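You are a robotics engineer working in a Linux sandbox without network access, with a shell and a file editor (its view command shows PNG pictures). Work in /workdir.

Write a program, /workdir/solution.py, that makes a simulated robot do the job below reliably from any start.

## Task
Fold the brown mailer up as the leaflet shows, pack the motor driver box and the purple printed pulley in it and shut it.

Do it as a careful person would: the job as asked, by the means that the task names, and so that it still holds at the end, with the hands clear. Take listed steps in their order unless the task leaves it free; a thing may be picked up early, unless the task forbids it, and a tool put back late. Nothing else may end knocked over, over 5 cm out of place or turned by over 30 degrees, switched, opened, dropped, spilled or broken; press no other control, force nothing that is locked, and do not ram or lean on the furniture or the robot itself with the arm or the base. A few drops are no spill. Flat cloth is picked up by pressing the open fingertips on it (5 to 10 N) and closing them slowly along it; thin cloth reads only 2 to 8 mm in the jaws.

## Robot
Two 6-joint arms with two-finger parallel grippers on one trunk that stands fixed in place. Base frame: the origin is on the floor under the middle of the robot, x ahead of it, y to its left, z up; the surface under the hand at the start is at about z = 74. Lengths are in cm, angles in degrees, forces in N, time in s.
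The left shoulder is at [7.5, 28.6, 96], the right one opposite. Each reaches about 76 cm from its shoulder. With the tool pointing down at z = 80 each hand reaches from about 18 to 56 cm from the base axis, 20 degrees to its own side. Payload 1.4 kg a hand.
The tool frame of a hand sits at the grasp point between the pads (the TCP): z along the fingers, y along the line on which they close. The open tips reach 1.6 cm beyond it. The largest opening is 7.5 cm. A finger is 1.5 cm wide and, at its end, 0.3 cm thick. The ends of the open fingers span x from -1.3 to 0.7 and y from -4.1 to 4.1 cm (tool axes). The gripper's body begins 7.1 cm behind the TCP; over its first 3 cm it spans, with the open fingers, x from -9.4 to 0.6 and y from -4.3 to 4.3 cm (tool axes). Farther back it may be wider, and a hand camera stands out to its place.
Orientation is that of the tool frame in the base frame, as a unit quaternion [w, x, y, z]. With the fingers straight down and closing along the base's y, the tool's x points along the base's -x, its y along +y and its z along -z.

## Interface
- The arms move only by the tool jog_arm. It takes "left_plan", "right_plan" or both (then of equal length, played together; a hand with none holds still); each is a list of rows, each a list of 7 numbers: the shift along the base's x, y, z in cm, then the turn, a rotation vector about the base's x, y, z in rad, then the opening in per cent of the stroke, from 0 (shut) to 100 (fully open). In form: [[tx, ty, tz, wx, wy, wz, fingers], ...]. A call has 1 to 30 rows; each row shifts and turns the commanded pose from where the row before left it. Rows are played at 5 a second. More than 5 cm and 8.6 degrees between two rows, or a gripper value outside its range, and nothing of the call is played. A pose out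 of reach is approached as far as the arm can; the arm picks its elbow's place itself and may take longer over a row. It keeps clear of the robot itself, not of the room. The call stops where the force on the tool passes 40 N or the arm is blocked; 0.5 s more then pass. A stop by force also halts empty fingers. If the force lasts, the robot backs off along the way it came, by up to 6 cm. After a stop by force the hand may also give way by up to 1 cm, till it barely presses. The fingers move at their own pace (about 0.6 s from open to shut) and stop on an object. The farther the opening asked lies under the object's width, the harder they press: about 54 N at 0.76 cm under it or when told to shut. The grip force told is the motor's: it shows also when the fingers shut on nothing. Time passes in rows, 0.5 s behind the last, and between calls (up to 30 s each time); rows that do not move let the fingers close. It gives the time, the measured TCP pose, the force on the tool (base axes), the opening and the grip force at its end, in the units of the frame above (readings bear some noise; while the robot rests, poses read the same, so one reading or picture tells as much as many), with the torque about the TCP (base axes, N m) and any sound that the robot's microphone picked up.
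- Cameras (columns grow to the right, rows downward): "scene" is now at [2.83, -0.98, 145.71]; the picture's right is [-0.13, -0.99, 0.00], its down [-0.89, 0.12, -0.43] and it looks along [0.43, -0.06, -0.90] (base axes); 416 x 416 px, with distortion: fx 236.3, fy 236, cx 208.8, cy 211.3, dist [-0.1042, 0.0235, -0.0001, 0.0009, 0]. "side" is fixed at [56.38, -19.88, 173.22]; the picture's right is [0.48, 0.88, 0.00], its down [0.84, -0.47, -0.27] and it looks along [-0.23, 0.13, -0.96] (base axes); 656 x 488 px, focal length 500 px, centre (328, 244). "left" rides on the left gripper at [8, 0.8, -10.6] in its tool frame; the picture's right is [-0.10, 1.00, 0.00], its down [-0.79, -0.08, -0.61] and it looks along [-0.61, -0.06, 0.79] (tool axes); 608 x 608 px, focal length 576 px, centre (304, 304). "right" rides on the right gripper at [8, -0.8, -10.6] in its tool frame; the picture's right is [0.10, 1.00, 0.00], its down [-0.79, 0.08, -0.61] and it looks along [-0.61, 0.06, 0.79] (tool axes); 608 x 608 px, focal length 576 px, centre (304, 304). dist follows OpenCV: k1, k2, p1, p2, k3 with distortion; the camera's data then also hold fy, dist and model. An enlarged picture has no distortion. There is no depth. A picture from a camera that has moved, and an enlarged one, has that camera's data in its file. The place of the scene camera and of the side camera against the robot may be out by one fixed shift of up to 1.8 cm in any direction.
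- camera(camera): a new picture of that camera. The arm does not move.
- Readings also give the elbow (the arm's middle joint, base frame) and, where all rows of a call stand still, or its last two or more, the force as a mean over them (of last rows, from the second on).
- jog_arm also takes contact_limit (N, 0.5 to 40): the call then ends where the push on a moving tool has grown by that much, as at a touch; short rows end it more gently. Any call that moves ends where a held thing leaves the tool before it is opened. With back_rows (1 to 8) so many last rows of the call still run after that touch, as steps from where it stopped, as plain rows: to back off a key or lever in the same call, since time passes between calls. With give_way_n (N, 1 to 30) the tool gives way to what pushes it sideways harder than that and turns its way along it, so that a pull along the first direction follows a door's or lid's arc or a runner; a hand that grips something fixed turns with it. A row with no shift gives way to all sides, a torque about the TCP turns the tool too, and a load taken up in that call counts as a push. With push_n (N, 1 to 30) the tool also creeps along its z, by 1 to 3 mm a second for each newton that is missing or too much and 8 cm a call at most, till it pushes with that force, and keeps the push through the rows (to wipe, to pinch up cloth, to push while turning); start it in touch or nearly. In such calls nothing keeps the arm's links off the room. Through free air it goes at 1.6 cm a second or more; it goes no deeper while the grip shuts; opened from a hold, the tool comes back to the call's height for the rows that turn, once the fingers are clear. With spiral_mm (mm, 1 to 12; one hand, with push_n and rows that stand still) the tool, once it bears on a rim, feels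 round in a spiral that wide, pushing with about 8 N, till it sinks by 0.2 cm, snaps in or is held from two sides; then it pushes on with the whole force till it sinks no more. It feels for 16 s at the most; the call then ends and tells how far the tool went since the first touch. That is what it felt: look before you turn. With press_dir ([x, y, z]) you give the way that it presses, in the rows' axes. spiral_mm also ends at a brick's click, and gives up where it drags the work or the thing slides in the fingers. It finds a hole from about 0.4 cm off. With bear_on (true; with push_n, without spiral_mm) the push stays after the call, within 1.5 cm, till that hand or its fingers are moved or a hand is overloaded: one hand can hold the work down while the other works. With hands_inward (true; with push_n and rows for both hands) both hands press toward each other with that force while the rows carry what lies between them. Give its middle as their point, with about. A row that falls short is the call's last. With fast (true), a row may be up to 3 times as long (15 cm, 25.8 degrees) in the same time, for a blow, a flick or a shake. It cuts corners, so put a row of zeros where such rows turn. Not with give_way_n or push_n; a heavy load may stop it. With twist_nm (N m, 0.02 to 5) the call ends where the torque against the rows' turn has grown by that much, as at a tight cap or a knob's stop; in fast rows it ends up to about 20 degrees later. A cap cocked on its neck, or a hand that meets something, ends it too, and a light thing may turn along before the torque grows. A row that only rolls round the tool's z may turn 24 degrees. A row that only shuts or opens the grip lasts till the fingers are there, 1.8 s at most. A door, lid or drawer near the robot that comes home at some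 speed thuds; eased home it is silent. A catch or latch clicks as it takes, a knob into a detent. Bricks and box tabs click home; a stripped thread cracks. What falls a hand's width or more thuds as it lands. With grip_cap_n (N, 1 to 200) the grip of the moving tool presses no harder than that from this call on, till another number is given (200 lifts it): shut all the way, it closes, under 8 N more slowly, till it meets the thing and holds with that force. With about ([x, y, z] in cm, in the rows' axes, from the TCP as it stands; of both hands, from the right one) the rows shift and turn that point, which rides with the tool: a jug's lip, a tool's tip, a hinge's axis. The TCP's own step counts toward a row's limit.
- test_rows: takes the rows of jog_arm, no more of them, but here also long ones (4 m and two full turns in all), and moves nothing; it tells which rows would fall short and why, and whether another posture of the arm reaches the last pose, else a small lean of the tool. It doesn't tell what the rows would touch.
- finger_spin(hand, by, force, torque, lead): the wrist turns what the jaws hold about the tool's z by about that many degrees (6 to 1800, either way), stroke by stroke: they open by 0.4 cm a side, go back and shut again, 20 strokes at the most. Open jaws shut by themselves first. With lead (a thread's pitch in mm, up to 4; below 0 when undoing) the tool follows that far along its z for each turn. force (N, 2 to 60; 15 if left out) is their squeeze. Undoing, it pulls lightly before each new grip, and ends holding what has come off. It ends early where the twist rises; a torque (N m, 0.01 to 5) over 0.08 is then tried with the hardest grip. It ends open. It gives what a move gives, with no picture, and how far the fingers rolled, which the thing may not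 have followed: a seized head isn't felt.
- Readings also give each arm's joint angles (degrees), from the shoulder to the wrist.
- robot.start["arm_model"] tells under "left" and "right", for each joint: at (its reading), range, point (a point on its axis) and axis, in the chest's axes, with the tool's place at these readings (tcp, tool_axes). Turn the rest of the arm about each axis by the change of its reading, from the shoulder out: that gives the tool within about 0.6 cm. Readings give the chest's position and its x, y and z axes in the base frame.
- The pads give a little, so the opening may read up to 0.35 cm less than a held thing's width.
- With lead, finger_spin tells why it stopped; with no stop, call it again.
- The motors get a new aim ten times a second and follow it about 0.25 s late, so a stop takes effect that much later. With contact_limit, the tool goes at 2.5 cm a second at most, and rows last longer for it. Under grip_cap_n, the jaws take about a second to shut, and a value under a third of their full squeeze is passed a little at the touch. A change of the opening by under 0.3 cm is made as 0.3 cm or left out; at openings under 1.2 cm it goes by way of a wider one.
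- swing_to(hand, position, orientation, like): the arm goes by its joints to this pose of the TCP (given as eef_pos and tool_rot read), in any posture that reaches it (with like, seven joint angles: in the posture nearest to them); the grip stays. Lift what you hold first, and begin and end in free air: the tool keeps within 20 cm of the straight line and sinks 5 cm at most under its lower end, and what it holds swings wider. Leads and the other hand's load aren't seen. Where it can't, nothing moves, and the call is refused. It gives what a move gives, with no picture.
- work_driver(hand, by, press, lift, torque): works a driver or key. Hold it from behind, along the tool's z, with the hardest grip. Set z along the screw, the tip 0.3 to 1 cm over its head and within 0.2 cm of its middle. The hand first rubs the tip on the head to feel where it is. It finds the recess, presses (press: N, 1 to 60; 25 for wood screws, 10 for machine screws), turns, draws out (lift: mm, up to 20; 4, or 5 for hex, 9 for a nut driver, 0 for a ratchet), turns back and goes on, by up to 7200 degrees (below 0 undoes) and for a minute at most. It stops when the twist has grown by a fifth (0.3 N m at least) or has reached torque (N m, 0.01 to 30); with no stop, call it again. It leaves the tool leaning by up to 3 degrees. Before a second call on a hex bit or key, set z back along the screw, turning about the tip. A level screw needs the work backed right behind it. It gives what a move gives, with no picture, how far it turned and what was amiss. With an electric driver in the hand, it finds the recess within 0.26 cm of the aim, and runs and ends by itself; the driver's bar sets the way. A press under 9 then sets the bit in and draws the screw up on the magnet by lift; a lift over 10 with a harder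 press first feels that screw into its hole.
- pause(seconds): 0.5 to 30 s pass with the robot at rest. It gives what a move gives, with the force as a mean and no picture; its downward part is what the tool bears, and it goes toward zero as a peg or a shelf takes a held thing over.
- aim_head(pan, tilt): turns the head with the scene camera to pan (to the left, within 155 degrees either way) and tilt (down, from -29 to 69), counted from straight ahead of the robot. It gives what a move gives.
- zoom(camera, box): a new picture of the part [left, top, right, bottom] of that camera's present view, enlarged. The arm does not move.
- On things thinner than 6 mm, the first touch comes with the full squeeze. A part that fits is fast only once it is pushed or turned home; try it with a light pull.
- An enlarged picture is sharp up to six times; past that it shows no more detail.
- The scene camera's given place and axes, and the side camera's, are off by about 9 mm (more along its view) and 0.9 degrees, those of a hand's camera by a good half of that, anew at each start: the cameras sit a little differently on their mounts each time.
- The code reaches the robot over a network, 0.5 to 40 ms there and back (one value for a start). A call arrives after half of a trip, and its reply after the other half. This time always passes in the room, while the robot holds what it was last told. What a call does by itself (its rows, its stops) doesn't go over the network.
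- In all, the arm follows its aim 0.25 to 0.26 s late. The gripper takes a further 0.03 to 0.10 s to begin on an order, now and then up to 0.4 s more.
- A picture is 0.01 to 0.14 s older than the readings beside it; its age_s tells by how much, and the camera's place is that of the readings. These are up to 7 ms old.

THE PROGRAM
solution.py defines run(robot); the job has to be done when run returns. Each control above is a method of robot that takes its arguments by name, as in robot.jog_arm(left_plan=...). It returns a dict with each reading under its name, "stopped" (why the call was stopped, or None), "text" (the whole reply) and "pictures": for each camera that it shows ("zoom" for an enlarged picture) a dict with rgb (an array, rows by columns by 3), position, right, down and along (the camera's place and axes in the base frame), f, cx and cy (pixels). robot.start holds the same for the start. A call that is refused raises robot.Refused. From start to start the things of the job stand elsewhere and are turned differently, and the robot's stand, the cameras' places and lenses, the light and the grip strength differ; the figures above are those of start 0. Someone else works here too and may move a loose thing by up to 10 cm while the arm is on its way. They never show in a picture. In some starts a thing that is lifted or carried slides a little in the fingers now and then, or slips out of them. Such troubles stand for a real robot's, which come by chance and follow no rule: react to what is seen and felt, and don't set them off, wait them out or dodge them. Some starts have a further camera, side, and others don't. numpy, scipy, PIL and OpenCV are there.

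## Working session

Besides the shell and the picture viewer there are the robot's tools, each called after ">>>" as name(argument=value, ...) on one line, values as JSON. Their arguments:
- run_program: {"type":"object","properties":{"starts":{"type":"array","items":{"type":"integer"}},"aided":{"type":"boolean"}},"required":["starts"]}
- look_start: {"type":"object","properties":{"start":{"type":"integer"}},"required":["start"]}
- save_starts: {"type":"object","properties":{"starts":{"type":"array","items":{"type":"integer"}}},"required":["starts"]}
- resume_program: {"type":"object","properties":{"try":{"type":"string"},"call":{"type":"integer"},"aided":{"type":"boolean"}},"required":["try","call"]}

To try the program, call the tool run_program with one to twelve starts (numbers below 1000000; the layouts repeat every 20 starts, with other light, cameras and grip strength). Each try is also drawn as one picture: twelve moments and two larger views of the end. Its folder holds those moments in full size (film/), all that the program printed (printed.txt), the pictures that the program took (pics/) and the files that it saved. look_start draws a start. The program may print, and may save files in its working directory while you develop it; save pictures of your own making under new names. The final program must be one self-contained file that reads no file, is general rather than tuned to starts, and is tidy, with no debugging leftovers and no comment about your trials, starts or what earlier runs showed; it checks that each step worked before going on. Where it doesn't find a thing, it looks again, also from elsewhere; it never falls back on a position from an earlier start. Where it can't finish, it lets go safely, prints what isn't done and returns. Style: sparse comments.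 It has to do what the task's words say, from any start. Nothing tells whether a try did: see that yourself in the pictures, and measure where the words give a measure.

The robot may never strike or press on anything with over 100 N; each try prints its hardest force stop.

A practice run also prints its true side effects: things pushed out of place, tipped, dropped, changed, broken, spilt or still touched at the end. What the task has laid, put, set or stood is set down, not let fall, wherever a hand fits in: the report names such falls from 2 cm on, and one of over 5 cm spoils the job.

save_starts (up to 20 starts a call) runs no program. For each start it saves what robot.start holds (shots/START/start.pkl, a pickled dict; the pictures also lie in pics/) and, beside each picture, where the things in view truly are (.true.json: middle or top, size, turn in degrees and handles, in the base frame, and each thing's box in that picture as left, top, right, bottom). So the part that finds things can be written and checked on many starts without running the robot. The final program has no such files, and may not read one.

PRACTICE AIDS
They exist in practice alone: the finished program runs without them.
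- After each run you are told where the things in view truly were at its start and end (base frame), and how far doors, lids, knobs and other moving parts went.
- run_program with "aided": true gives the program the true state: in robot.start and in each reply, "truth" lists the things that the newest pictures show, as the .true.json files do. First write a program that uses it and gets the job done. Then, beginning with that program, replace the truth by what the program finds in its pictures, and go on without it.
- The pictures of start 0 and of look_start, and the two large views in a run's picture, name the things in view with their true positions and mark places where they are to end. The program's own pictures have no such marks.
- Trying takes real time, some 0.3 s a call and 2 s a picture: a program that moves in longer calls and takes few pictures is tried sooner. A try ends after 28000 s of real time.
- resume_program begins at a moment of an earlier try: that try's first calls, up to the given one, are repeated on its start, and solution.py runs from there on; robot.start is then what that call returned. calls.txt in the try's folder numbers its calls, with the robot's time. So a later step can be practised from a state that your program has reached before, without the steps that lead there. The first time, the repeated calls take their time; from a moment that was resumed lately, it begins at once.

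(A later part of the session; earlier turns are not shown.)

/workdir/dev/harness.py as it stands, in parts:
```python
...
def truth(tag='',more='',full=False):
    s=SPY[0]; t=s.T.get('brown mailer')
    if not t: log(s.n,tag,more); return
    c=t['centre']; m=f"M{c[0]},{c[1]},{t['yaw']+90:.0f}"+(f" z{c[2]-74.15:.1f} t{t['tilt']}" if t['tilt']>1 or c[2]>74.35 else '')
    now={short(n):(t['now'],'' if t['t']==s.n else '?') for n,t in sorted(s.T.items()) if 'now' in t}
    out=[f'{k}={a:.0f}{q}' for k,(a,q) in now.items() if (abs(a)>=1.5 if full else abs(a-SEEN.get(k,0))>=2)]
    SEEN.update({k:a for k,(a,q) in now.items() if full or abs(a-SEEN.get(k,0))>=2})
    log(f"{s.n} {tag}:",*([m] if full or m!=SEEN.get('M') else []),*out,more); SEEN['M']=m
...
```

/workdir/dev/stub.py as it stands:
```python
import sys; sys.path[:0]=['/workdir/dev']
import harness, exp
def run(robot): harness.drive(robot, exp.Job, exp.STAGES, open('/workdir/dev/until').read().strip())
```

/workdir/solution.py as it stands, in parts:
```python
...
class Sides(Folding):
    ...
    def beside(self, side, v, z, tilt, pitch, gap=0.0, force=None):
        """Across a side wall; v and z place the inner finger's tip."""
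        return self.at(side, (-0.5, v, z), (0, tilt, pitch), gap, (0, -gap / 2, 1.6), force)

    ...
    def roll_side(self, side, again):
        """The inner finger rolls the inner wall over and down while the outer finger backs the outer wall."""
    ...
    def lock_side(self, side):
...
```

>>> resume_program(try="130_start277", call=234, aided=true)

```text
start 277: the program ran to its end; ended at 372 s after 25 calls; force stops 0; side effects: post box right side is still touched; post box right inner is still touched; picture: runs/133_start277/film.png
truly, at the start (base frame, cm): brown mailer middle [30.2, -12.8, 74.1], turned -88.0 degrees; motor driver box middle [39.1, 21.2, 74.9], turned -29.0 degrees; brown mailer inside top [30.6, -12.8, 74.3], turned -88.0 degrees; purple printed pulley middle [46.4, -39.6, 74.8], turned 173.0 degrees; brown mailer left wall top middle [29.7, 2.8, 74.1], turned to 0.0 degrees (shut 90.0, open 0.0); brown mailer left inner wall middle [29.6, 6.0, 74.1], turned to 0.0 degrees (shut 90.0, open 0.0); brown mailer left outer wall middle [29.8, -0.5, 74.1], turned to -0.0 degrees (shut 90.0, open 0.0); brown mailer left front ear middle [21.6, -1.7, 74.1], turned to -0.0 degrees (shut 90.0, open 0.0); brown mailer left back ear middle [38.0, -1.1, 74.1], turned to 0.0 degrees (shut 90.0, open 0.0); brown mailer front wall middle [21.9, -13.1, 74.1], turned to 0.0 degrees (shut 90.0, open 0.0); brown mailer left lid wing middle [46.4, -1.9, 74.1], turned to 0.0 degrees (shut 90.0, open 0.0); brown mailer back wall middle [38.6, -12.5, 74.1], turned to -0.0 degrees (shut 90.0, open 0.0); brown mailer lid middle [46.7, -12.2, 74.1], turned to -0.0 degrees (shut 90.0, open 0.0); brown mailer right front ear middle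 [22.4, -24.4, 74.1], turned to -0.0 degrees (shut 90.0, open 0.0); brown mailer right outer wall middle [30.6, -25.1, 74.1], turned to -0.0 degrees (shut 90.0, open 0.0); brown mailer right inner wall middle [30.8, -31.6, 74.1], turned to 0.0 degrees (shut 90.0, open 0.0)
truly, at the end (base frame, cm): brown mailer middle [40.0, -8.2, 74.1], turned -91.0 degrees; motor driver box middle [39.1, 21.2, 74.9], turned -29.0 degrees; brown mailer inside top [40.4, -8.2, 74.3], turned -91.0 degrees; purple printed pulley middle [46.4, -39.6, 74.8], turned 173.0 degrees; brown mailer right front ear middle [36.8, -17.2, 77.0], turned to 89.8 degrees (shut 90.0, open 0.0); brown mailer right inner wall middle [39.9, -16.9, 77.3], turned to 99.9 degrees (shut 90.0, open 0.0); brown mailer right outer wall middle [39.9, -17.5, 77.1], turned to 90.3 degrees (shut 90.0, open 0.0); brown mailer right wall top middle [39.9, -17.2, 80.1], turned to 80.5 degrees (shut 90.0, open 0.0); brown mailer left wall top middle [40.1, 0.8, 80.1], turned to 80.2 degrees (shut 90.0, open 0.0); brown mailer right back ear middle [43.0, -17.2, 77.0], turned to 89.8 degrees (shut 90.0, open 0.0); brown mailer left inner wall middle [40.1, 0.4, 77.3], turned to 99.0 degrees (shut 90.0, open 0.0); brown mailer left outer wall middle [40.1, 1.1, 77.1], turned to 89.6 degrees (shut 90.0, open 0.0); brown mailer left front ear middle [37.0, 0.8, 77.0], turned to 89.5 degrees (shut 90.0, open 0.0); brown mailer left lid wing middle [45.7, 2.1, 85.3], turned to 0.1 degrees (shut 90.0, open 0.0); brown mailer left back ear middle [43.2, 0.8, 77.0], turned to 89.5 degrees (shut 90.0, open 0.0); brown mailer front wall middle [34.5, -8.2, 77.1], turned to 88.8 degrees (shut 90.0, open 0.0)
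truly, parts that move: brown mailer left wall top turns from 90 (shut) to 0 (open) degrees: 0 at the start, -0.2 to 99.5 on the way, 80.2 at the end; brown mailer left inner wall turns from 90 (shut) to 0 (open) degrees: 0 at the start, 0 to 111.1 on the way, 99 at the end; brown mailer left outer wall turns from 90 (shut) to 0 (open) degrees: -0 at the start, -0 to 90.4 on the way, 89.6 at the end; brown mailer left front ear turns from 90 (shut) to 0 (open) degrees: -0 at the start, -0 to 162.5 on the way, 89.5 at the end; brown mailer left back ear turns from 90 (shut) to 0 (open) degrees: 0 at the start, -47.6 to 157.1 on the way, 89.5 at the end; brown mailer front wall turns from 90 (shut) to 0 (open) degrees: 0 at the start, 0 to 88.9 on the way, 88.8 at the end; brown mailer left lid wing turns from 90 (shut) to 0 (open) degrees: 0 at the start, 0 to 0.1 on the way, 0.1 at the end; brown mailer back wall turns from 90 (shut) to 0 (open) degrees: -0 at the start, -0 to 154.9 on the way, 88.4 at the end
```

```bash
cd /workdir && cp final.py solution.py; cp dev/exp_base.py dev/exp.py; cut -c1-150 runs/133_start277/log.txt | grep -E "STAYS|!!|look|LOOK|FAIL|=sprung|resumed"
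```

```text
resumed after raise2 234
   !! 239 ['stopped in row 4 (left hand): the held thing left the tool; the commanded pose is now the measured one']
245 look stays_rolled d0.2 y-1 q0.91
245 STAYS True: M40.0,-8.2,0 back=88 front=89 Lbe=90? Lfe=90? Linner=109? Louter=90 Ltop=70 Rbe=90 Rfe=90 Rinner=100 Rwing=2 Router=90 Rtop=80 
   !! 254 ['heard: click, click']
258 look lock_side d0.2 y0 q0.90
259 =sprung: M40.0,-8.2,-1 back=88? front=89 Lbe=90 Lfe=90 Linner=99 Louter=90 Ltop=80 Rbe=90 Rfe=90 Rinner=100 Rwing=2? Router=90 Rtop=80 
```

```bash
cd /workdir/dev && cp exp_base.py exp.py && cat >> exp.py <<'EOF'
class Job(Job):
    def stays_rolled(s,side):
        r=super().stays_rolled(side); truth('STAYS %s'%r,full=True); return r
    def sprung(s):
        side=-s.lead; real=s.go; n=[0]
        def roll(side,again):
            del s.roll_side
            def go(*a,**k):
                n[0]+=1
                if n[0]<=3: real(*a,**k)
            s.go=go; s.roll_side(side,again); del s.go
            s.go(side, s.beside(side, 6, 4, 0, 26, 5), rest=1); s.go(side, s.beside(side, 6, 10, 0, 26, 7), step=3)
        s.roll_side=roll
        def once(*a,**k): del s.knead_side
        s.knead_side=once
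        def once2(*a,**k): del s.seat_side
        s.seat_side=once2
        s.lock_side(side)
STAGES=STAGES[:STAGES.index('lock2')]+['sprung']
EOF
cp stub.py ../solution.py
```

```text
(no output)
```

>>> resume_program(try="130_start277", call=234, aided=true)

```text
start 277: the program ran to its end; ended at 723 s after 212 calls; force stops 0; side effects: post box right side is still touched; post box right inner is still touched; post box left roll is still touched; post box left inner is still touched; picture: runs/134_start277/film.png
truly, at the start (base frame, cm): brown mailer middle [30.2, -12.8, 74.1], turned -88.0 degrees; motor driver box middle [39.1, 21.2, 74.9], turned -29.0 degrees; brown mailer inside top [30.6, -12.8, 74.3], turned -88.0 degrees; purple printed pulley middle [46.4, -39.6, 74.8], turned 173.0 degrees; brown mailer left wall top middle [29.7, 2.8, 74.1], turned to 0.0 degrees (shut 90.0, open 0.0); brown mailer left inner wall middle [29.6, 6.0, 74.1], turned to 0.0 degrees (shut 90.0, open 0.0); brown mailer left outer wall middle [29.8, -0.5, 74.1], turned to -0.0 degrees (shut 90.0, open 0.0); brown mailer left front ear middle [21.6, -1.7, 74.1], turned to -0.0 degrees (shut 90.0, open 0.0); brown mailer left back ear middle [38.0, -1.1, 74.1], turned to 0.0 degrees (shut 90.0, open 0.0); brown mailer front wall middle [21.9, -13.1, 74.1], turned to 0.0 degrees (shut 90.0, open 0.0); brown mailer left lid wing middle [46.4, -1.9, 74.1], turned to 0.0 degrees (shut 90.0, open 0.0); brown mailer back wall middle [38.6, -12.5, 74.1], turned to -0.0 degrees (shut 90.0, open 0.0); brown mailer lid middle [46.7, -12.2, 74.1], turned to -0.0 degrees (shut 90.0, open 0.0); brown mailer right front ear middle [22.4, -24.4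, 74.1], turned to -0.0 degrees (shut 90.0, open 0.0); brown mailer right outer wall middle [30.6, -25.1, 74.1], turned to -0.0 degrees (shut 90.0, open 0.0); brown mailer right inner wall middle [30.8, -31.6, 74.1], turned to 0.0 degrees (shut 90.0, open 0.0)
truly, at the end (base frame, cm): brown mailer middle [40.1, -8.7, 74.1], turned -92.0 degrees; motor driver box middle [39.1, 21.2, 74.9], turned -29.0 degrees; brown mailer inside top [40.5, -8.7, 74.3], turned -92.0 degrees; purple printed pulley middle [46.4, -39.6, 74.8], turned 173.0 degrees; brown mailer right front ear middle [36.7, -17.6, 77.0], turned to 89.9 degrees (shut 90.0, open 0.0); brown mailer left outer wall middle [40.4, 2.5, 76.5], turned to 50.9 degrees (shut 90.0, open 0.0); brown mailer right inner wall middle [39.8, -17.4, 77.3], turned to 101.0 degrees (shut 90.0, open 0.0); brown mailer right outer wall middle [39.8, -18.0, 77.1], turned to 90.4 degrees (shut 90.0, open 0.0); brown mailer left inner wall middle [40.4, 1.4, 79.8], turned to 80.5 degrees (shut 90.0, open 0.0); brown mailer left front ear middle [37.3, 0.6, 77.0], turned to 84.9 degrees (shut 90.0, open 0.0); brown mailer right wall top middle [39.8, -17.6, 80.1], turned to 79.3 degrees (shut 90.0, open 0.0); brown mailer left wall top middle [40.5, 4.3, 79.1], turned to 40.3 degrees (shut 90.0, open 0.0); brown mailer left back ear middle [43.5, 0.4, 77.0], turned to 85.4 degrees (shut 90.0, open 0.0); brown mailer front wall middle [34.6, -8.5, 77.1], turned to 88.1 degrees (shut 90.0, open 0.0); brown mailer left lid wing middle [46.3, 1.5, 85.3], turned to -1.4 degrees (shut 90.0, open 0.0); brown mailer right lid wing middle [45.5, -19.2, 85.3], turned to 1.7 degrees (shut 90.0, open 0.0)
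truly, parts that move: brown mailer left wall top turns from 90 (shut) to 0 (open) degrees: 0 at the start, -1.2 to 99.6 on the way, 40.3 at the end; brown mailer left inner wall turns from 90 (shut) to 0 (open) degrees: 0 at the start, 0 to 83.5 on the way, 80.5 at the end; brown mailer left outer wall turns from 90 (shut) to 0 (open) degrees: -0 at the start, -0 to 90.4 on the way, 50.9 at the end; brown mailer left front ear turns from 90 (shut) to 0 (open) degrees: -0 at the start, -0 to 90 on the way, 84.9 at the end; brown mailer left back ear turns from 90 (shut) to 0 (open) degrees: 0 at the start, 0 to 90 on the way, 85.4 at the end; brown mailer front wall turns from 90 (shut) to 0 (open) degrees: 0 at the start, 0 to 88.9 on the way, 88.1 at the end; brown mailer left lid wing turns from 90 (shut) to 0 (open) degrees: 0 at the start, -1.7 to 0.1 on the way, -1.4 at the end; brown mailer back wall turns from 90 (shut) to 0 (open) degrees: -0 at the start, -0 to 88.9 on the way, 88.7 at the end
```

```bash
cd /workdir/dev && cp exp_base.py exp.py; python3 build.py; cd ..; cp final.py solution.py; cut -c1-150 runs/134_start277/log.txt | grep -E "STAYS|!!|look|LOOK|FAIL|=sprung|resumed"; diff dev/final_run129.py final.py | grep -c '^[<>]'
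```

```text
lines 1867 longest 147 unused ['run']
twice []
resumed after raise2 234
242 LOOK stays_rolled d0.4 y-0 q0.67 Louter52/31 Linner63/17
242 STAYS False: M39.9,-8.2,0 back=88 front=89 Lbe=85? Lfe=85? Linner=17 Louter=31 Ltop=42 Rbe=90? Rfe=90 Rinner=100 Rwing=2 Router=90 Rtop=81 
   !! 252 ['stopped in row 7 (left hand): the held thing left the tool; the commanded pose is now the measured one']
   !! 260 ['stopped in row 3 (left hand): the held thing left the tool; the commanded pose is now the measured one']
270 LOOK stays_rolled d0.3 y0 q0.66 Louter52/28 Ltop54/24 Linner63/36
270 STAYS False: M40.1,-8.2,-1 back=89 front=89 Lbe=84? Lfe=84? Linner=36 Louter=28 Ltop=24 Rbe=90? Rfe=90 Rinner=100 Rwing=2 Router=90 Rtop=81 
   !! 280 ['stopped in row 13 (left hand): the held thing left the tool; the commanded pose is now the measured one']
   !! 288 ['stopped in row 3 (left hand): the held thing left the tool; the commanded pose is now the measured one']
298 LOOK stays_rolled d0.3 y0 q0.66 Louter52/28 Ltop54/21 Linner63/38
298 STAYS False: M40.2,-8.3,-1 back=89 front=89 Lbe=84? Lfe=84? Linner=38 Louter=28 Ltop=21 Rbe=90? Rfe=90 Rinner=100 Rwing=2 Router=90 Rtop=80 
   !! 308 ['stopped in row 15 (left hand): the held thing left the tool; the commanded pose is now the measured one']
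   !! 316 ['stopped in row 3 (left hand): the held thing left the tool; the commanded pose is now the measured one']
326 LOOK stays_rolled d0.2 y-0 q0.65 Louter52/28 Ltop54/20 Linner63/38
326 STAYS False: M40.1,-8.3,-1 back=89 front=88 Lbe=85? Lfe=85? Linner=38 Louter=28 Ltop=20 lid=-2 Rbe=90? Rfe=90 Rinner=100 Rwing=2 Router=90 Rtop=80
   !! 328 ['stopped in row 15 (left hand): the held thing left the tool; the commanded pose is now the measured one']
   !! 337 ['stopped in row 16 (left hand): the held thing left the tool; the commanded pose is now the measured one']
   !! 345 ['stopped in row 3 (left hand): the held thing left the tool; the commanded pose is now the measured one']
355 LOOK stays_rolled d0.2 y-0 q0.66 Louter52/28 Ltop54/16 Linner63/38
355 STAYS False: M40.4,-8.4,-2 back=89 front=88 Lbe=85? Lfe=84? Linner=38 Louter=28 Ltop=16 Rbe=90? Rfe=90 Rinner=100 Rwing=2 Router=90 Rtop=80 
   !! 357 ['stopped in row 15 (left hand): the held thing left the tool; the commanded pose is now the measured one']
   !! 366 ['stopped in row 14 (left hand): the held thing left the tool; the commanded pose is now the measured one']
   !! 374 ['stopped in row 3 (left hand): the held thing left the tool; the commanded pose is now the measured one']
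384 LOOK stays_rolled d0.3 y-1 q0.66 Louter52/29 Ltop54/15 Linner63/38
384 STAYS False: M40.5,-8.5,-2 back=89 front=88 Lbe=85? Lfe=84? Linner=38 Louter=29 Ltop=15 Rbe=90? Rfe=90 Rinner=100 Rwing=2 Router=90 Rtop=80 
   !! 401 ['stopped in row 3 (left hand): the held thing left the tool; the commanded pose is now the measured one']
411 LOOK stays_rolled d0.2 y-1 q0.66 Louter52/28 Ltop54/15 Linner63/38
411 STAYS False: M40.3,-8.5,-2 back=89 front=88 Lbe=85? Lfe=84? Linner=38 Louter=28 Ltop=15 Rbe=90? Rfe=90 Rinner=101 Rwing=2 Router=90 Rtop=80 
   !! 413 ['stopped in row 15 (left hand): the held thing left the tool; the commanded pose is now the measured one']
   !! 429 ['stopped in row 3 (left hand): the held thing left the tool; the commanded pose is now the measured one']
439 LOOK stays_rolled d0.2 y-1 q0.66 Louter52/29 Ltop54/15 Linner63/38
439 STAYS False: M40.2,-8.6,-2 back=89 front=88 Lbe=85? Lfe=84? Linner=38 Lwing=-2 Louter=29 Ltop=15 Rbe=90? Rfe=90 Rinner=101 Rwing=2 Router=90 Rtop=
FAIL sprung43 lock_side192 Failed("the left side wall's tabs did not lock")
39
```

```bash
cd /workdir && cmp final.py solution.py && echo same && grep -n "note(\|open(\|import " solution.py | head -20; python3 -m pyflakes solution.py 2>/dev/null | head
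```

```text
same
5:import copy
6:import re
7:from collections import namedtuple
9:import cv2
10:import numpy as np
11:from scipy.optimize import least_squares
12:from scipy.spatial.transform import Rotation
```

>>> run_program(starts=[281,282,283,284,285,286,287,288,289,290,292,297], aided=false)

```text
start 281: the program ran to its end; ended at 605 s after 419 calls; force stops 0; side effects: none; picture: runs/135_start281/film.png
truly, at the start (base frame, cm): brown mailer middle [33.2, 3.5, 74.1], turned -108.0 degrees; motor driver box middle [44.3, 35.8, 74.9], turned -89.0 degrees; brown mailer inside top [33.6, 3.4, 74.3], turned -108.0 degrees; purple printed pulley middle [50.7, -26.0, 74.8], turned -170.0 degrees; brown mailer left front ear middle [28.9, 16.8, 74.1], turned to -0.0 degrees (shut 90.0, open 0.0); brown mailer left outer wall middle [37.0, 15.2, 74.1], turned to -0.0 degrees (shut 90.0, open 0.0); brown mailer left wall top middle [38.0, 18.3, 74.1], turned to 0.0 degrees (shut 90.0, open 0.0); brown mailer front wall middle [25.3, 6.1, 74.1], turned to 0.0 degrees (shut 90.0, open 0.0); brown mailer left inner wall middle [39.0, 21.4, 74.1], turned to 0.0 degrees (shut 90.0, open 0.0); brown mailer left back ear middle [44.5, 11.8, 74.1], turned to 0.0 degrees (shut 90.0, open 0.0); teal t-shirt middle [61.9, -42.0, 77.5], its own corners (two of the hem, then the upper outer ends) [[53.8, -41.6, 74.2], [61.4, -39.7, 74.1], [63.5, -51.9, 74.1], [55.8, -34.7, 74.3]], the middle of its top edge [71.1, -47.3, 74.2], 17% lying open; brown mailer back wall middle [41.2, 0.9, 74.1], turned to -0.0 degrees (shut 90.0, open 0.0); brown mailer right front ear middle [21.9, -4.8, 74.1], turned to -0.0 degrees (shut 90.0, open 0.0);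 brown mailer right outer wall middle [29.4, -8.2, 74.1], turned to -0.0 degrees (shut 90.0, open 0.0); brown mailer left lid wing middle [52.2, 8.2, 74.1], turned to 0.0 degrees (shut 90.0, open 0.0); brown mailer lid middle [48.9, -1.6, 74.1], turned to -0.0 degrees (shut 90.0, open 0.0)
truly, at the end (base frame, cm): brown mailer middle [35.2, 0.4, 74.1], turned -90.0 degrees; motor driver box middle [36.1, 4.2, 75.2], turned 178.0 degrees; brown mailer inside top [35.6, 0.4, 74.3], turned -90.0 degrees; purple printed pulley middle [35.3, -2.8, 75.1], turned -172.0 degrees; brown mailer right wall top middle [35.2, -8.6, 80.1], turned to 80.8 degrees (shut 90.0, open 0.0); brown mailer left wall top middle [35.2, 9.4, 80.1], turned to 84.1 degrees (shut 90.0, open 0.0); brown mailer right front ear middle [32.2, -8.6, 77.0], turned to 89.5 degrees (shut 90.0, open 0.0); brown mailer right outer wall middle [35.2, -9.0, 77.1], turned to 89.6 degrees (shut 90.0, open 0.0); brown mailer left front ear middle [32.1, 9.4, 77.0], turned to 89.5 degrees (shut 90.0, open 0.0); brown mailer right inner wall middle [35.2, -8.3, 77.3], turned to 98.5 degrees (shut 90.0, open 0.0); brown mailer left outer wall middle [35.2, 9.7, 77.1], turned to 89.6 degrees (shut 90.0, open 0.0); brown mailer right lid wing middle [35.3, -7.9, 77.7], turned to 89.0 degrees (shut 90.0, open 0.0); brown mailer right back ear middle [38.2, -8.6, 76.9], turned to 89.5 degrees (shut 90.0, open 0.0); brown mailer left inner wall middle [35.2, 9.0, 77.2], turned to 95.2 degrees (shut 90.0, open 0.0); brown mailer left lid wing middle [35.2, 8.6, 77.7], turned to 90.3 degrees (shut 90.0, open 0.0); brown mailer left back ear middle [38.1, 9.4, 76.9], turned to 89.5 degrees (shut 90.0, open 0.0)
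truly, parts that move: brown mailer left front ear turns from 90 (shut) to 0 (open) degrees: -0 at the start, -0.4 to 160 on the way, 89.5 at the end; brown mailer left outer wall turns from 90 (shut) to 0 (open) degrees: -0 at the start, -0.5 to 90.4 on the way, 89.6 at the end; brown mailer left wall top turns from 90 (shut) to 0 (open) degrees: 0 at the start, 0 to 99.3 on the way, 84.1 at the end; brown mailer front wall turns from 90 (shut) to 0 (open) degrees: 0 at the start, 0 to 89.7 on the way, 89.2 at the end; brown mailer left inner wall turns from 90 (shut) to 0 (open) degrees: 0 at the start, 0 to 111.5 on the way, 95.2 at the end; brown mailer left back ear turns from 90 (shut) to 0 (open) degrees: 0 at the start, -49.2 to 162.5 on the way, 89.5 at the end; brown mailer back wall turns from 90 (shut) to 0 (open) degrees: -0 at the start, -0 to 155.4 on the way, 91.2 at the end; brown mailer right front ear turns from 90 (shut) to 0 (open) degrees: -0 at the start, -0 to 161.7 on the way, 89.5 at the end
The mailer is folded, packed and shut.

start 282: the program ran to its end; ended at 542 s after 384 calls; force stops 0; side effects: none; picture: runs/135_start282/film.png
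truly, at the start (base frame, cm): brown mailer middle [35.9, -9.9, 74.1], turned -90.0 degrees; motor driver box middle [43.6, 28.6, 74.9], turned 94.0 degrees; brown mailer inside top [36.3, -9.9, 74.3], turned -90.0 degrees; purple printed pulley middle [47.7, -35.5, 74.8], turned 162.0 degrees; brown mailer right outer wall middle [35.9, -22.2, 74.1], turned to -0.0 degrees (shut 90.0, open 0.0); brown mailer right wall top middle [35.9, -25.5, 74.1], turned to 0.0 degrees (shut 90.0, open 0.0); brown mailer right front ear middle [27.7, -21.3, 74.1], turned to -0.0 degrees (shut 90.0, open 0.0); brown mailer right inner wall middle [35.9, -28.7, 74.1], turned to 0.0 degrees (shut 90.0, open 0.0); brown mailer right back ear middle [44.1, -21.3, 74.1], turned to 0.0 degrees (shut 90.0, open 0.0); brown mailer front wall middle [27.6, -9.9, 74.1], turned to 0.0 degrees (shut 90.0, open 0.0); brown mailer back wall middle [44.3, -9.9, 74.1], turned to -0.0 degrees (shut 90.0, open 0.0); brown mailer right lid wing middle [52.5, -20.3, 74.1], turned to 0.0 degrees (shut 90.0, open 0.0); brown mailer lid middle [52.5, -10.0, 74.1], turned to -0.0 degrees (shut 90.0, open 0.0); brown mailer left front ear middle [27.8, 1.5, 74.1], turned to -0.0 degrees (shut 90.0, open 0.0); brown mailer left outer wall middle [36.0, 2.4, 74.1], turned to -0.0 degrees (shut 90.0, open 0.0); brown mailer left back ear middle [44.2, 1.4, 74.1], turned to 0.0 degrees (shut 90.0, open 0.0)
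truly, at the end (base frame, cm): brown mailer middle [35.0, 0.6, 74.1], turned -89.0 degrees; motor driver box middle [36.1, 4.4, 75.2], turned -180.0 degrees; brown mailer inside top [35.4, 0.6, 74.3], turned -89.0 degrees; brown mailer right wall top middle [35.2, -8.4, 80.1], turned to 84.6 degrees (shut 90.0, open 0.0); brown mailer left wall top middle [34.8, 9.7, 80.1], turned to 81.5 degrees (shut 90.0, open 0.0); brown mailer right front ear middle [32.2, -8.4, 77.0], turned to 89.5 degrees (shut 90.0, open 0.0); brown mailer right outer wall middle [35.2, -8.7, 77.1], turned to 89.6 degrees (shut 90.0, open 0.0); brown mailer left front ear middle [31.8, 9.6, 77.0], turned to 89.5 degrees (shut 90.0, open 0.0); brown mailer left outer wall middle [34.8, 10.0, 77.1], turned to 89.6 degrees (shut 90.0, open 0.0); brown mailer right inner wall middle [35.2, -8.0, 77.2], turned to 94.7 degrees (shut 90.0, open 0.0); brown mailer right lid wing middle [35.3, -7.6, 77.7], turned to 89.0 degrees (shut 90.0, open 0.0); brown mailer left inner wall middle [34.8, 9.3, 77.3], turned to 97.7 degrees (shut 90.0, open 0.0); brown mailer left lid wing middle [34.9, 8.9, 77.7], turned to 89.0 degrees (shut 90.0, open 0.0); brown mailer right back ear middle [38.2, -8.3, 76.9], turned to 89.5 degrees (shut 90.0, open 0.0); brown mailer left back ear middle [37.8, 9.7, 76.9], turned to 89.5 degrees (shut 90.0, open 0.0); napkin middle [59.6, 43.8, 76.2], its own corners [[49.9, 45.8, 75.0], [54.1, 35.5, 74.1], [56.6, 36.9, 74.1], [70.3, 53.3, 74.1]], 23% lying open
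truly, parts that move: brown mailer right outer wall turns from 90 (shut) to 0 (open) degrees: -0 at the start, -0.5 to 90.4 on the way, 89.6 at the end; brown mailer right wall top turns from 90 (shut) to 0 (open) degrees: 0 at the start, 0 to 99.4 on the way, 84.6 at the end; brown mailer right front ear turns from 90 (shut) to 0 (open) degrees: -0 at the start, -0 to 160.6 on the way, 89.5 at the end; brown mailer right inner wall turns from 90 (shut) to 0 (open) degrees: 0 at the start, 0 to 112 on the way, 94.7 at the end; brown mailer right back ear turns from 90 (shut) to 0 (open) degrees: 0 at the start, -49.3 to 160.2 on the way, 89.5 at the end; brown mailer front wall turns from 90 (shut) to 0 (open) degrees: 0 at the start, 0 to 89.6 on the way, 89.3 at the end; brown mailer back wall turns from 90 (shut) to 0 (open) degrees: -0 at the start, -0 to 155.5 on the way, 91.1 at the end; brown mailer right lid wing turns from 90 (shut) to 0 (open) degrees: 0 at the start, -21.8 to 165.1 on the way, 89 at the end
The mailer is folded, packed and shut.

start 283: the program ran to its end; ended at 550 s after 386 calls; force stops 0; side effects: none; picture: runs/135_start283/film.png
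truly, at the start (base frame, cm): brown mailer middle [30.6, 7.0, 74.1], turned -103.0 degrees; motor driver box middle [47.5, 45.5, 74.9], turned 92.0 degrees; brown mailer inside top [31.0, 6.9, 74.3], turned -103.0 degrees; purple printed pulley middle [45.7, -17.6, 74.8], turned 167.0 degrees; brown mailer left wall top middle [34.2, 22.2, 74.1], turned to 0.0 degrees (shut 90.0, open 0.0); brown mailer left outer wall middle [33.4, 19.0, 74.1], turned to -0.0 degrees (shut 90.0, open 0.0); brown mailer left inner wall middle [34.9, 25.3, 74.1], turned to 0.0 degrees (shut 90.0, open 0.0); brown mailer left front ear middle [25.2, 20.0, 74.1], turned to -0.0 degrees (shut 90.0, open 0.0); brown mailer left back ear middle [41.2, 16.2, 74.1], turned to 0.0 degrees (shut 90.0, open 0.0); teal t-shirt middle [56.9, -37.0, 77.5], its own corners (two of the hem, then the upper outer ends) [[48.8, -36.6, 74.2], [56.4, -34.7, 74.1], [58.5, -46.9, 74.1], [50.8, -29.7, 74.3]], the middle of its top edge [66.1, -42.3, 74.2], 17% lying open; brown mailer front wall middle [22.5, 8.9, 74.1], turned to 0.0 degrees (shut 90.0, open 0.0); brown mailer back wall middle [38.7, 5.1, 74.1], turned to -0.0 degrees (shut 90.0, open 0.0); brown mailer left lid wing middle [49.1, 13.3, 74.1], turned to 0.0 degrees (shut 90.0, open 0.0); brown mailer lid middle [46.7, 3.2, 74.1], turned to -0.0 degrees (shut 90.0, open 0.0); brown mailer right outer wall middle [27.7, -4.9, 74.1], turned to -0.0 degrees (shut 90.0, open 0.0); brown mailer right front ear middle [20.0, -2.1, 74.1], turned to -0.0 degrees (shut 90.0, open 0.0)
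truly, at the end (base frame, cm): brown mailer middle [33.7, -0.2, 74.1], turned -90.0 degrees; motor driver box middle [34.3, 3.4, 75.2], turned 0.0 degrees; brown mailer inside top [34.1, -0.2, 74.3], turned -90.0 degrees; purple printed pulley middle [34.4, -4.1, 75.1], turned 150.0 degrees; brown mailer right wall top middle [33.8, -9.2, 80.1], turned to 79.6 degrees (shut 90.0, open 0.0); teal t-shirt middle [56.9, -37.0, 77.5], its own corners (two of the hem, then the upper outer ends) [[48.8, -36.6, 74.2], [56.4, -34.7, 74.1], [58.5, -46.9, 74.1], [50.8, -29.7, 74.3]], the middle of its top edge [66.1, -42.3, 74.2], 17% lying open; brown mailer right front ear middle [30.7, -9.3, 77.0], turned to 89.5 degrees (shut 90.0, open 0.0); brown mailer right outer wall middle [33.8, -9.6, 77.1], turned to 89.6 degrees (shut 90.0, open 0.0); brown mailer left wall top middle [33.7, 8.8, 80.1], turned to 85.0 degrees (shut 90.0, open 0.0); brown mailer right inner wall middle [33.8, -8.9, 77.3], turned to 99.6 degrees (shut 90.0, open 0.0); brown mailer right lid wing middle [33.9, -8.5, 77.7], turned to 89.0 degrees (shut 90.0, open 0.0); brown mailer left front ear middle [30.6, 8.8, 77.0], turned to 89.5 degrees (shut 90.0, open 0.0); brown mailer right back ear middle [36.8, -9.2, 76.9], turned to 89.5 degrees (shut 90.0, open 0.0); brown mailer left outer wall middle [33.7, 9.1, 77.1], turned to 89.5 degrees (shut 90.0, open 0.0); brown mailer left inner wall middle [33.7, 8.4, 77.2], turned to 94.3 degrees (shut 90.0, open 0.0); brown mailer left lid wing middle [33.8, 8.0, 77.7], turned to 89.0 degrees (shut 90.0, open 0.0)
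truly, parts that move: brown mailer left wall top turns from 90 (shut) to 0 (open) degrees: 0 at the start, 0 to 99.4 on the way, 85 at the end; brown mailer left outer wall turns from 90 (shut) to 0 (open) degrees: -0 at the start, -0.4 to 90.4 on the way, 89.5 at the end; brown mailer left inner wall turns from 90 (shut) to 0 (open) degrees: 0 at the start, 0 to 109.6 on the way, 94.3 at the end; brown mailer left front ear turns from 90 (shut) to 0 (open) degrees: -0 at the start, -0 to 162 on the way, 89.5 at the end; brown mailer left back ear turns from 90 (shut) to 0 (open) degrees: 0 at the start, -51.5 to 157.4 on the way, 89.5 at the end; brown mailer front wall turns from 90 (shut) to 0 (open) degrees: 0 at the start, 0 to 90.1 on the way, 89.3 at the end; brown mailer back wall turns from 90 (shut) to 0 (open) degrees: -0 at the start, -0 to 156.2 on the way, 91.1 at the end; brown mailer left lid wing turns from 90 (shut) to 0 (open) degrees: 0 at the start, -18.2 to 165.6 on the way, 89 at the end
The mailer is folded, packed and shut.

start 284: the program ran to its end; ended at 567 s after 393 calls; force stops 0; side effects: none; picture: runs/135_start284/film.png
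truly, at the start (base frame, cm): brown mailer middle [24.8, 11.4, 74.1], turned -95.0 degrees; motor driver box middle [37.4, 36.1, 74.9], turned 121.0 degrees; brown mailer inside top [25.2, 11.4, 74.3], turned -95.0 degrees; purple printed pulley middle [40.3, -22.5, 74.8], turned 138.0 degrees; brown mailer right outer wall middle [23.7, -0.9, 74.1], turned to -0.0 degrees (shut 90.0, open 0.0); brown mailer right wall top middle [23.4, -4.1, 74.1], turned to 0.0 degrees (shut 90.0, open 0.0); brown mailer right back ear middle [31.9, -0.7, 74.1], turned to 0.0 degrees (shut 90.0, open 0.0); brown mailer left inner wall middle [26.5, 30.1, 74.1], turned to 0.0 degrees (shut 90.0, open 0.0); brown mailer right inner wall middle [23.1, -7.3, 74.1], turned to 0.0 degrees (shut 90.0, open 0.0); brown mailer left wall top middle [26.2, 26.9, 74.1], turned to 0.0 degrees (shut 90.0, open 0.0); brown mailer left outer wall middle [25.9, 23.7, 74.1], turned to -0.0 degrees (shut 90.0, open 0.0); brown mailer left back ear middle [34.0, 22.0, 74.1], turned to 0.0 degrees (shut 90.0, open 0.0); brown mailer right front ear middle [15.6, 0.8, 74.1], turned to -0.0 degrees (shut 90.0, open 0.0); brown mailer right lid wing middle [40.4, -0.4, 74.1], turned to 0.0 degrees (shut 90.0, open 0.0); brown mailer back wall middle [33.1, 10.6, 74.1], turned to -0.0 degrees (shut 90.0, open 0.0); brown mailer left lid wing middle [42.2, 20.2, 74.1], turned to 0.0 degrees (shut 90.0, open 0.0)
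truly, at the end (base frame, cm): brown mailer middle [33.3, -0.2, 74.1], turned -90.0 degrees; motor driver box middle [34.1, 3.6, 75.2], turned 178.0 degrees; purple printed pulley middle [33.2, -3.4, 75.1], turned 122.0 degrees; teal t-shirt middle [51.9, -42.0, 77.5], its own corners (two of the hem, then the upper outer ends) [[43.8, -41.6, 74.2], [51.4, -39.7, 74.1], [53.5, -51.9, 74.1], [45.8, -34.7, 74.3]], the middle of its top edge [61.1, -47.3, 74.2], 17% lying open; napkin middle [49.6, 53.8, 76.2], its own corners [[39.9, 55.8, 75.0], [44.1, 45.5, 74.1], [46.6, 46.9, 74.1], [60.3, 63.3, 74.1]], 23% lying open; brown mailer right wall top middle [33.2, -9.2, 80.1], turned to 80.8 degrees (shut 90.0, open 0.0); brown mailer left wall top middle [33.4, 8.8, 80.1], turned to 84.5 degrees (shut 90.0, open 0.0); brown mailer right front ear middle [30.2, -9.2, 77.0], turned to 89.5 degrees (shut 90.0, open 0.0); brown mailer right outer wall middle [33.2, -9.5, 77.1], turned to 89.6 degrees (shut 90.0, open 0.0); brown mailer right inner wall middle [33.2, -8.8, 77.3], turned to 98.4 degrees (shut 90.0, open 0.0); brown mailer left front ear middle [30.3, 8.9, 77.0], turned to 89.5 degrees (shut 90.0, open 0.0); brown mailer left outer wall middle [33.4, 9.2, 77.1], turned to 89.6 degrees (shut 90.0, open 0.0); brown mailer right lid wing middle [33.3, -8.4, 77.7], turned to 89.0 degrees (shut 90.0, open 0.0); brown mailer right back ear middle [36.2, -9.2, 76.9], turned to 89.5 degrees (shut 90.0, open 0.0); brown mailer left inner wall middle [33.4, 8.5, 77.2], turned to 94.7 degrees (shut 90.0, open 0.0); brown mailer left lid wing middle [33.5, 8.0, 77.7], turned to 90.3 degrees (shut 90.0, open 0.0)
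truly, parts that move: brown mailer right outer wall turns from 90 (shut) to 0 (open) degrees: -0 at the start, -0 to 90.4 on the way, 89.6 at the end; brown mailer right wall top turns from 90 (shut) to 0 (open) degrees: 0 at the start, -0.2 to 99.5 on the way, 80.8 at the end; brown mailer right back ear turns from 90 (shut) to 0 (open) degrees: 0 at the start, -53 to 158.1 on the way, 89.5 at the end; brown mailer left inner wall turns from 90 (shut) to 0 (open) degrees: 0 at the start, 0 to 112.2 on the way, 94.7 at the end; brown mailer right inner wall turns from 90 (shut) to 0 (open) degrees: 0 at the start, 0 to 110 on the way, 98.4 at the end; brown mailer left wall top turns from 90 (shut) to 0 (open) degrees: 0 at the start, 0 to 99.5 on the way, 84.5 at the end; brown mailer left outer wall turns from 90 (shut) to 0 (open) degrees: -0 at the start, -0.7 to 90.4 on the way, 89.6 at the end; brown mailer left back ear turns from 90 (shut) to 0 (open) degrees: 0 at the start, -53 to 159.9 on the way, 89.5 at the end
The mailer is folded, packed and shut.

start 285: the program ran to its end; ended at 590 s after 401 calls; force stops 0; side effects: none; picture: runs/135_start285/film.png
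truly, at the start (base frame, cm): brown mailer middle [35.8, 8.4, 74.1], turned -66.0 degrees; motor driver box middle [47.6, 39.5, 74.9], turned 67.0 degrees; brown mailer inside top [36.2, 8.5, 74.3], turned -66.0 degrees; purple printed pulley middle [51.0, -24.0, 74.8], turned 170.0 degrees; brown mailer left outer wall middle [30.9, 19.6, 74.1], turned to -0.0 degrees (shut 90.0, open 0.0); brown mailer left back ear middle [38.8, 22.1, 74.1], turned to 0.0 degrees (shut 90.0, open 0.0); brown mailer left wall top middle [29.6, 22.6, 74.1], turned to 0.0 degrees (shut 90.0, open 0.0); brown mailer left inner wall middle [28.3, 25.6, 74.1], turned to 0.0 degrees (shut 90.0, open 0.0); brown mailer left front ear middle [23.7, 15.5, 74.1], turned to -0.0 degrees (shut 90.0, open 0.0); brown mailer back wall middle [43.5, 11.7, 74.1], turned to -0.0 degrees (shut 90.0, open 0.0); brown mailer left lid wing middle [46.9, 24.5, 74.1], turned to 0.0 degrees (shut 90.0, open 0.0); brown mailer front wall middle [28.2, 5.0, 74.1], turned to 0.0 degrees (shut 90.0, open 0.0); brown mailer lid middle [51.0, 15.0, 74.1], turned to -0.0 degrees (shut 90.0, open 0.0); brown mailer right back ear middle [47.9, 1.3, 74.1], turned to 0.0 degrees (shut 90.0, open 0.0); brown mailer right outer wall middle [40.8, -2.9, 74.1], turned to -0.0 degrees (shut 90.0, open 0.0); brown mailer tuck flap middle [58.1, 18.1, 74.1], turned to -0.0 degrees (shut 90.0, open 0.0)
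truly, at the end (base frame, cm): brown mailer middle [34.1, 0.5, 74.1], turned -89.0 degrees; motor driver box middle [34.6, 4.2, 75.2], turned -4.0 degrees; brown mailer inside top [34.5, 0.5, 74.3], turned -89.0 degrees; purple printed pulley middle [31.6, -0.6, 75.1], turned 165.0 degrees; brown mailer right wall top middle [34.3, -8.5, 80.1], turned to 80.6 degrees (shut 90.0, open 0.0); brown mailer left wall top middle [34.0, 9.5, 80.1], turned to 83.4 degrees (shut 90.0, open 0.0); brown mailer right front ear middle [31.2, -8.6, 77.0], turned to 89.5 degrees (shut 90.0, open 0.0); brown mailer right outer wall middle [34.3, -8.9, 77.1], turned to 89.6 degrees (shut 90.0, open 0.0); brown mailer left front ear middle [30.9, 9.4, 77.0], turned to 89.5 degrees (shut 90.0, open 0.0); brown mailer left outer wall middle [34.0, 9.8, 77.1], turned to 89.6 degrees (shut 90.0, open 0.0); brown mailer right inner wall middle [34.3, -8.2, 77.3], turned to 98.6 degrees (shut 90.0, open 0.0); brown mailer right lid wing middle [34.4, -7.7, 77.7], turned to 89.8 degrees (shut 90.0, open 0.0); brown mailer left inner wall middle [34.0, 9.1, 77.2], turned to 95.9 degrees (shut 90.0, open 0.0); brown mailer right back ear middle [37.3, -8.5, 76.9], turned to 89.5 degrees (shut 90.0, open 0.0); brown mailer left lid wing middle [34.1, 8.7, 77.7], turned to 90.9 degrees (shut 90.0, open 0.0); brown mailer left back ear middle [36.9, 9.6, 76.9], turned to 89.5 degrees (shut 90.0, open 0.0)
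truly, parts that move: brown mailer left outer wall turns from 90 (shut) to 0 (open) degrees: -0 at the start, -0.4 to 90.4 on the way, 89.6 at the end; brown mailer left back ear turns from 90 (shut) to 0 (open) degrees: 0 at the start, -50.8 to 159.5 on the way, 89.5 at the end; brown mailer left wall top turns from 90 (shut) to 0 (open) degrees: 0 at the start, 0 to 99.5 on the way, 83.4 at the end; brown mailer left inner wall turns from 90 (shut) to 0 (open) degrees: 0 at the start, 0 to 110.6 on the way, 95.9 at the end; brown mailer left front ear turns from 90 (shut) to 0 (open) degrees: -0 at the start, -0 to 160.2 on the way, 89.5 at the end; brown mailer back wall turns from 90 (shut) to 0 (open) degrees: -0 at the start, -0 to 156 on the way, 91.1 at the end; brown mailer left lid wing turns from 90 (shut) to 0 (open) degrees: 0 at the start, -17.4 to 167.9 on the way, 90.9 at the end; brown mailer front wall turns from 90 (shut) to 0 (open) degrees: 0 at the start, 0 to 89.8 on the way, 89.3 at the end
The mailer is folded, packed and shut.

start 286: the program ran to its end; ended at 566 s after 405 calls; force stops 0; side effects: none; picture: runs/135_start286/film.png
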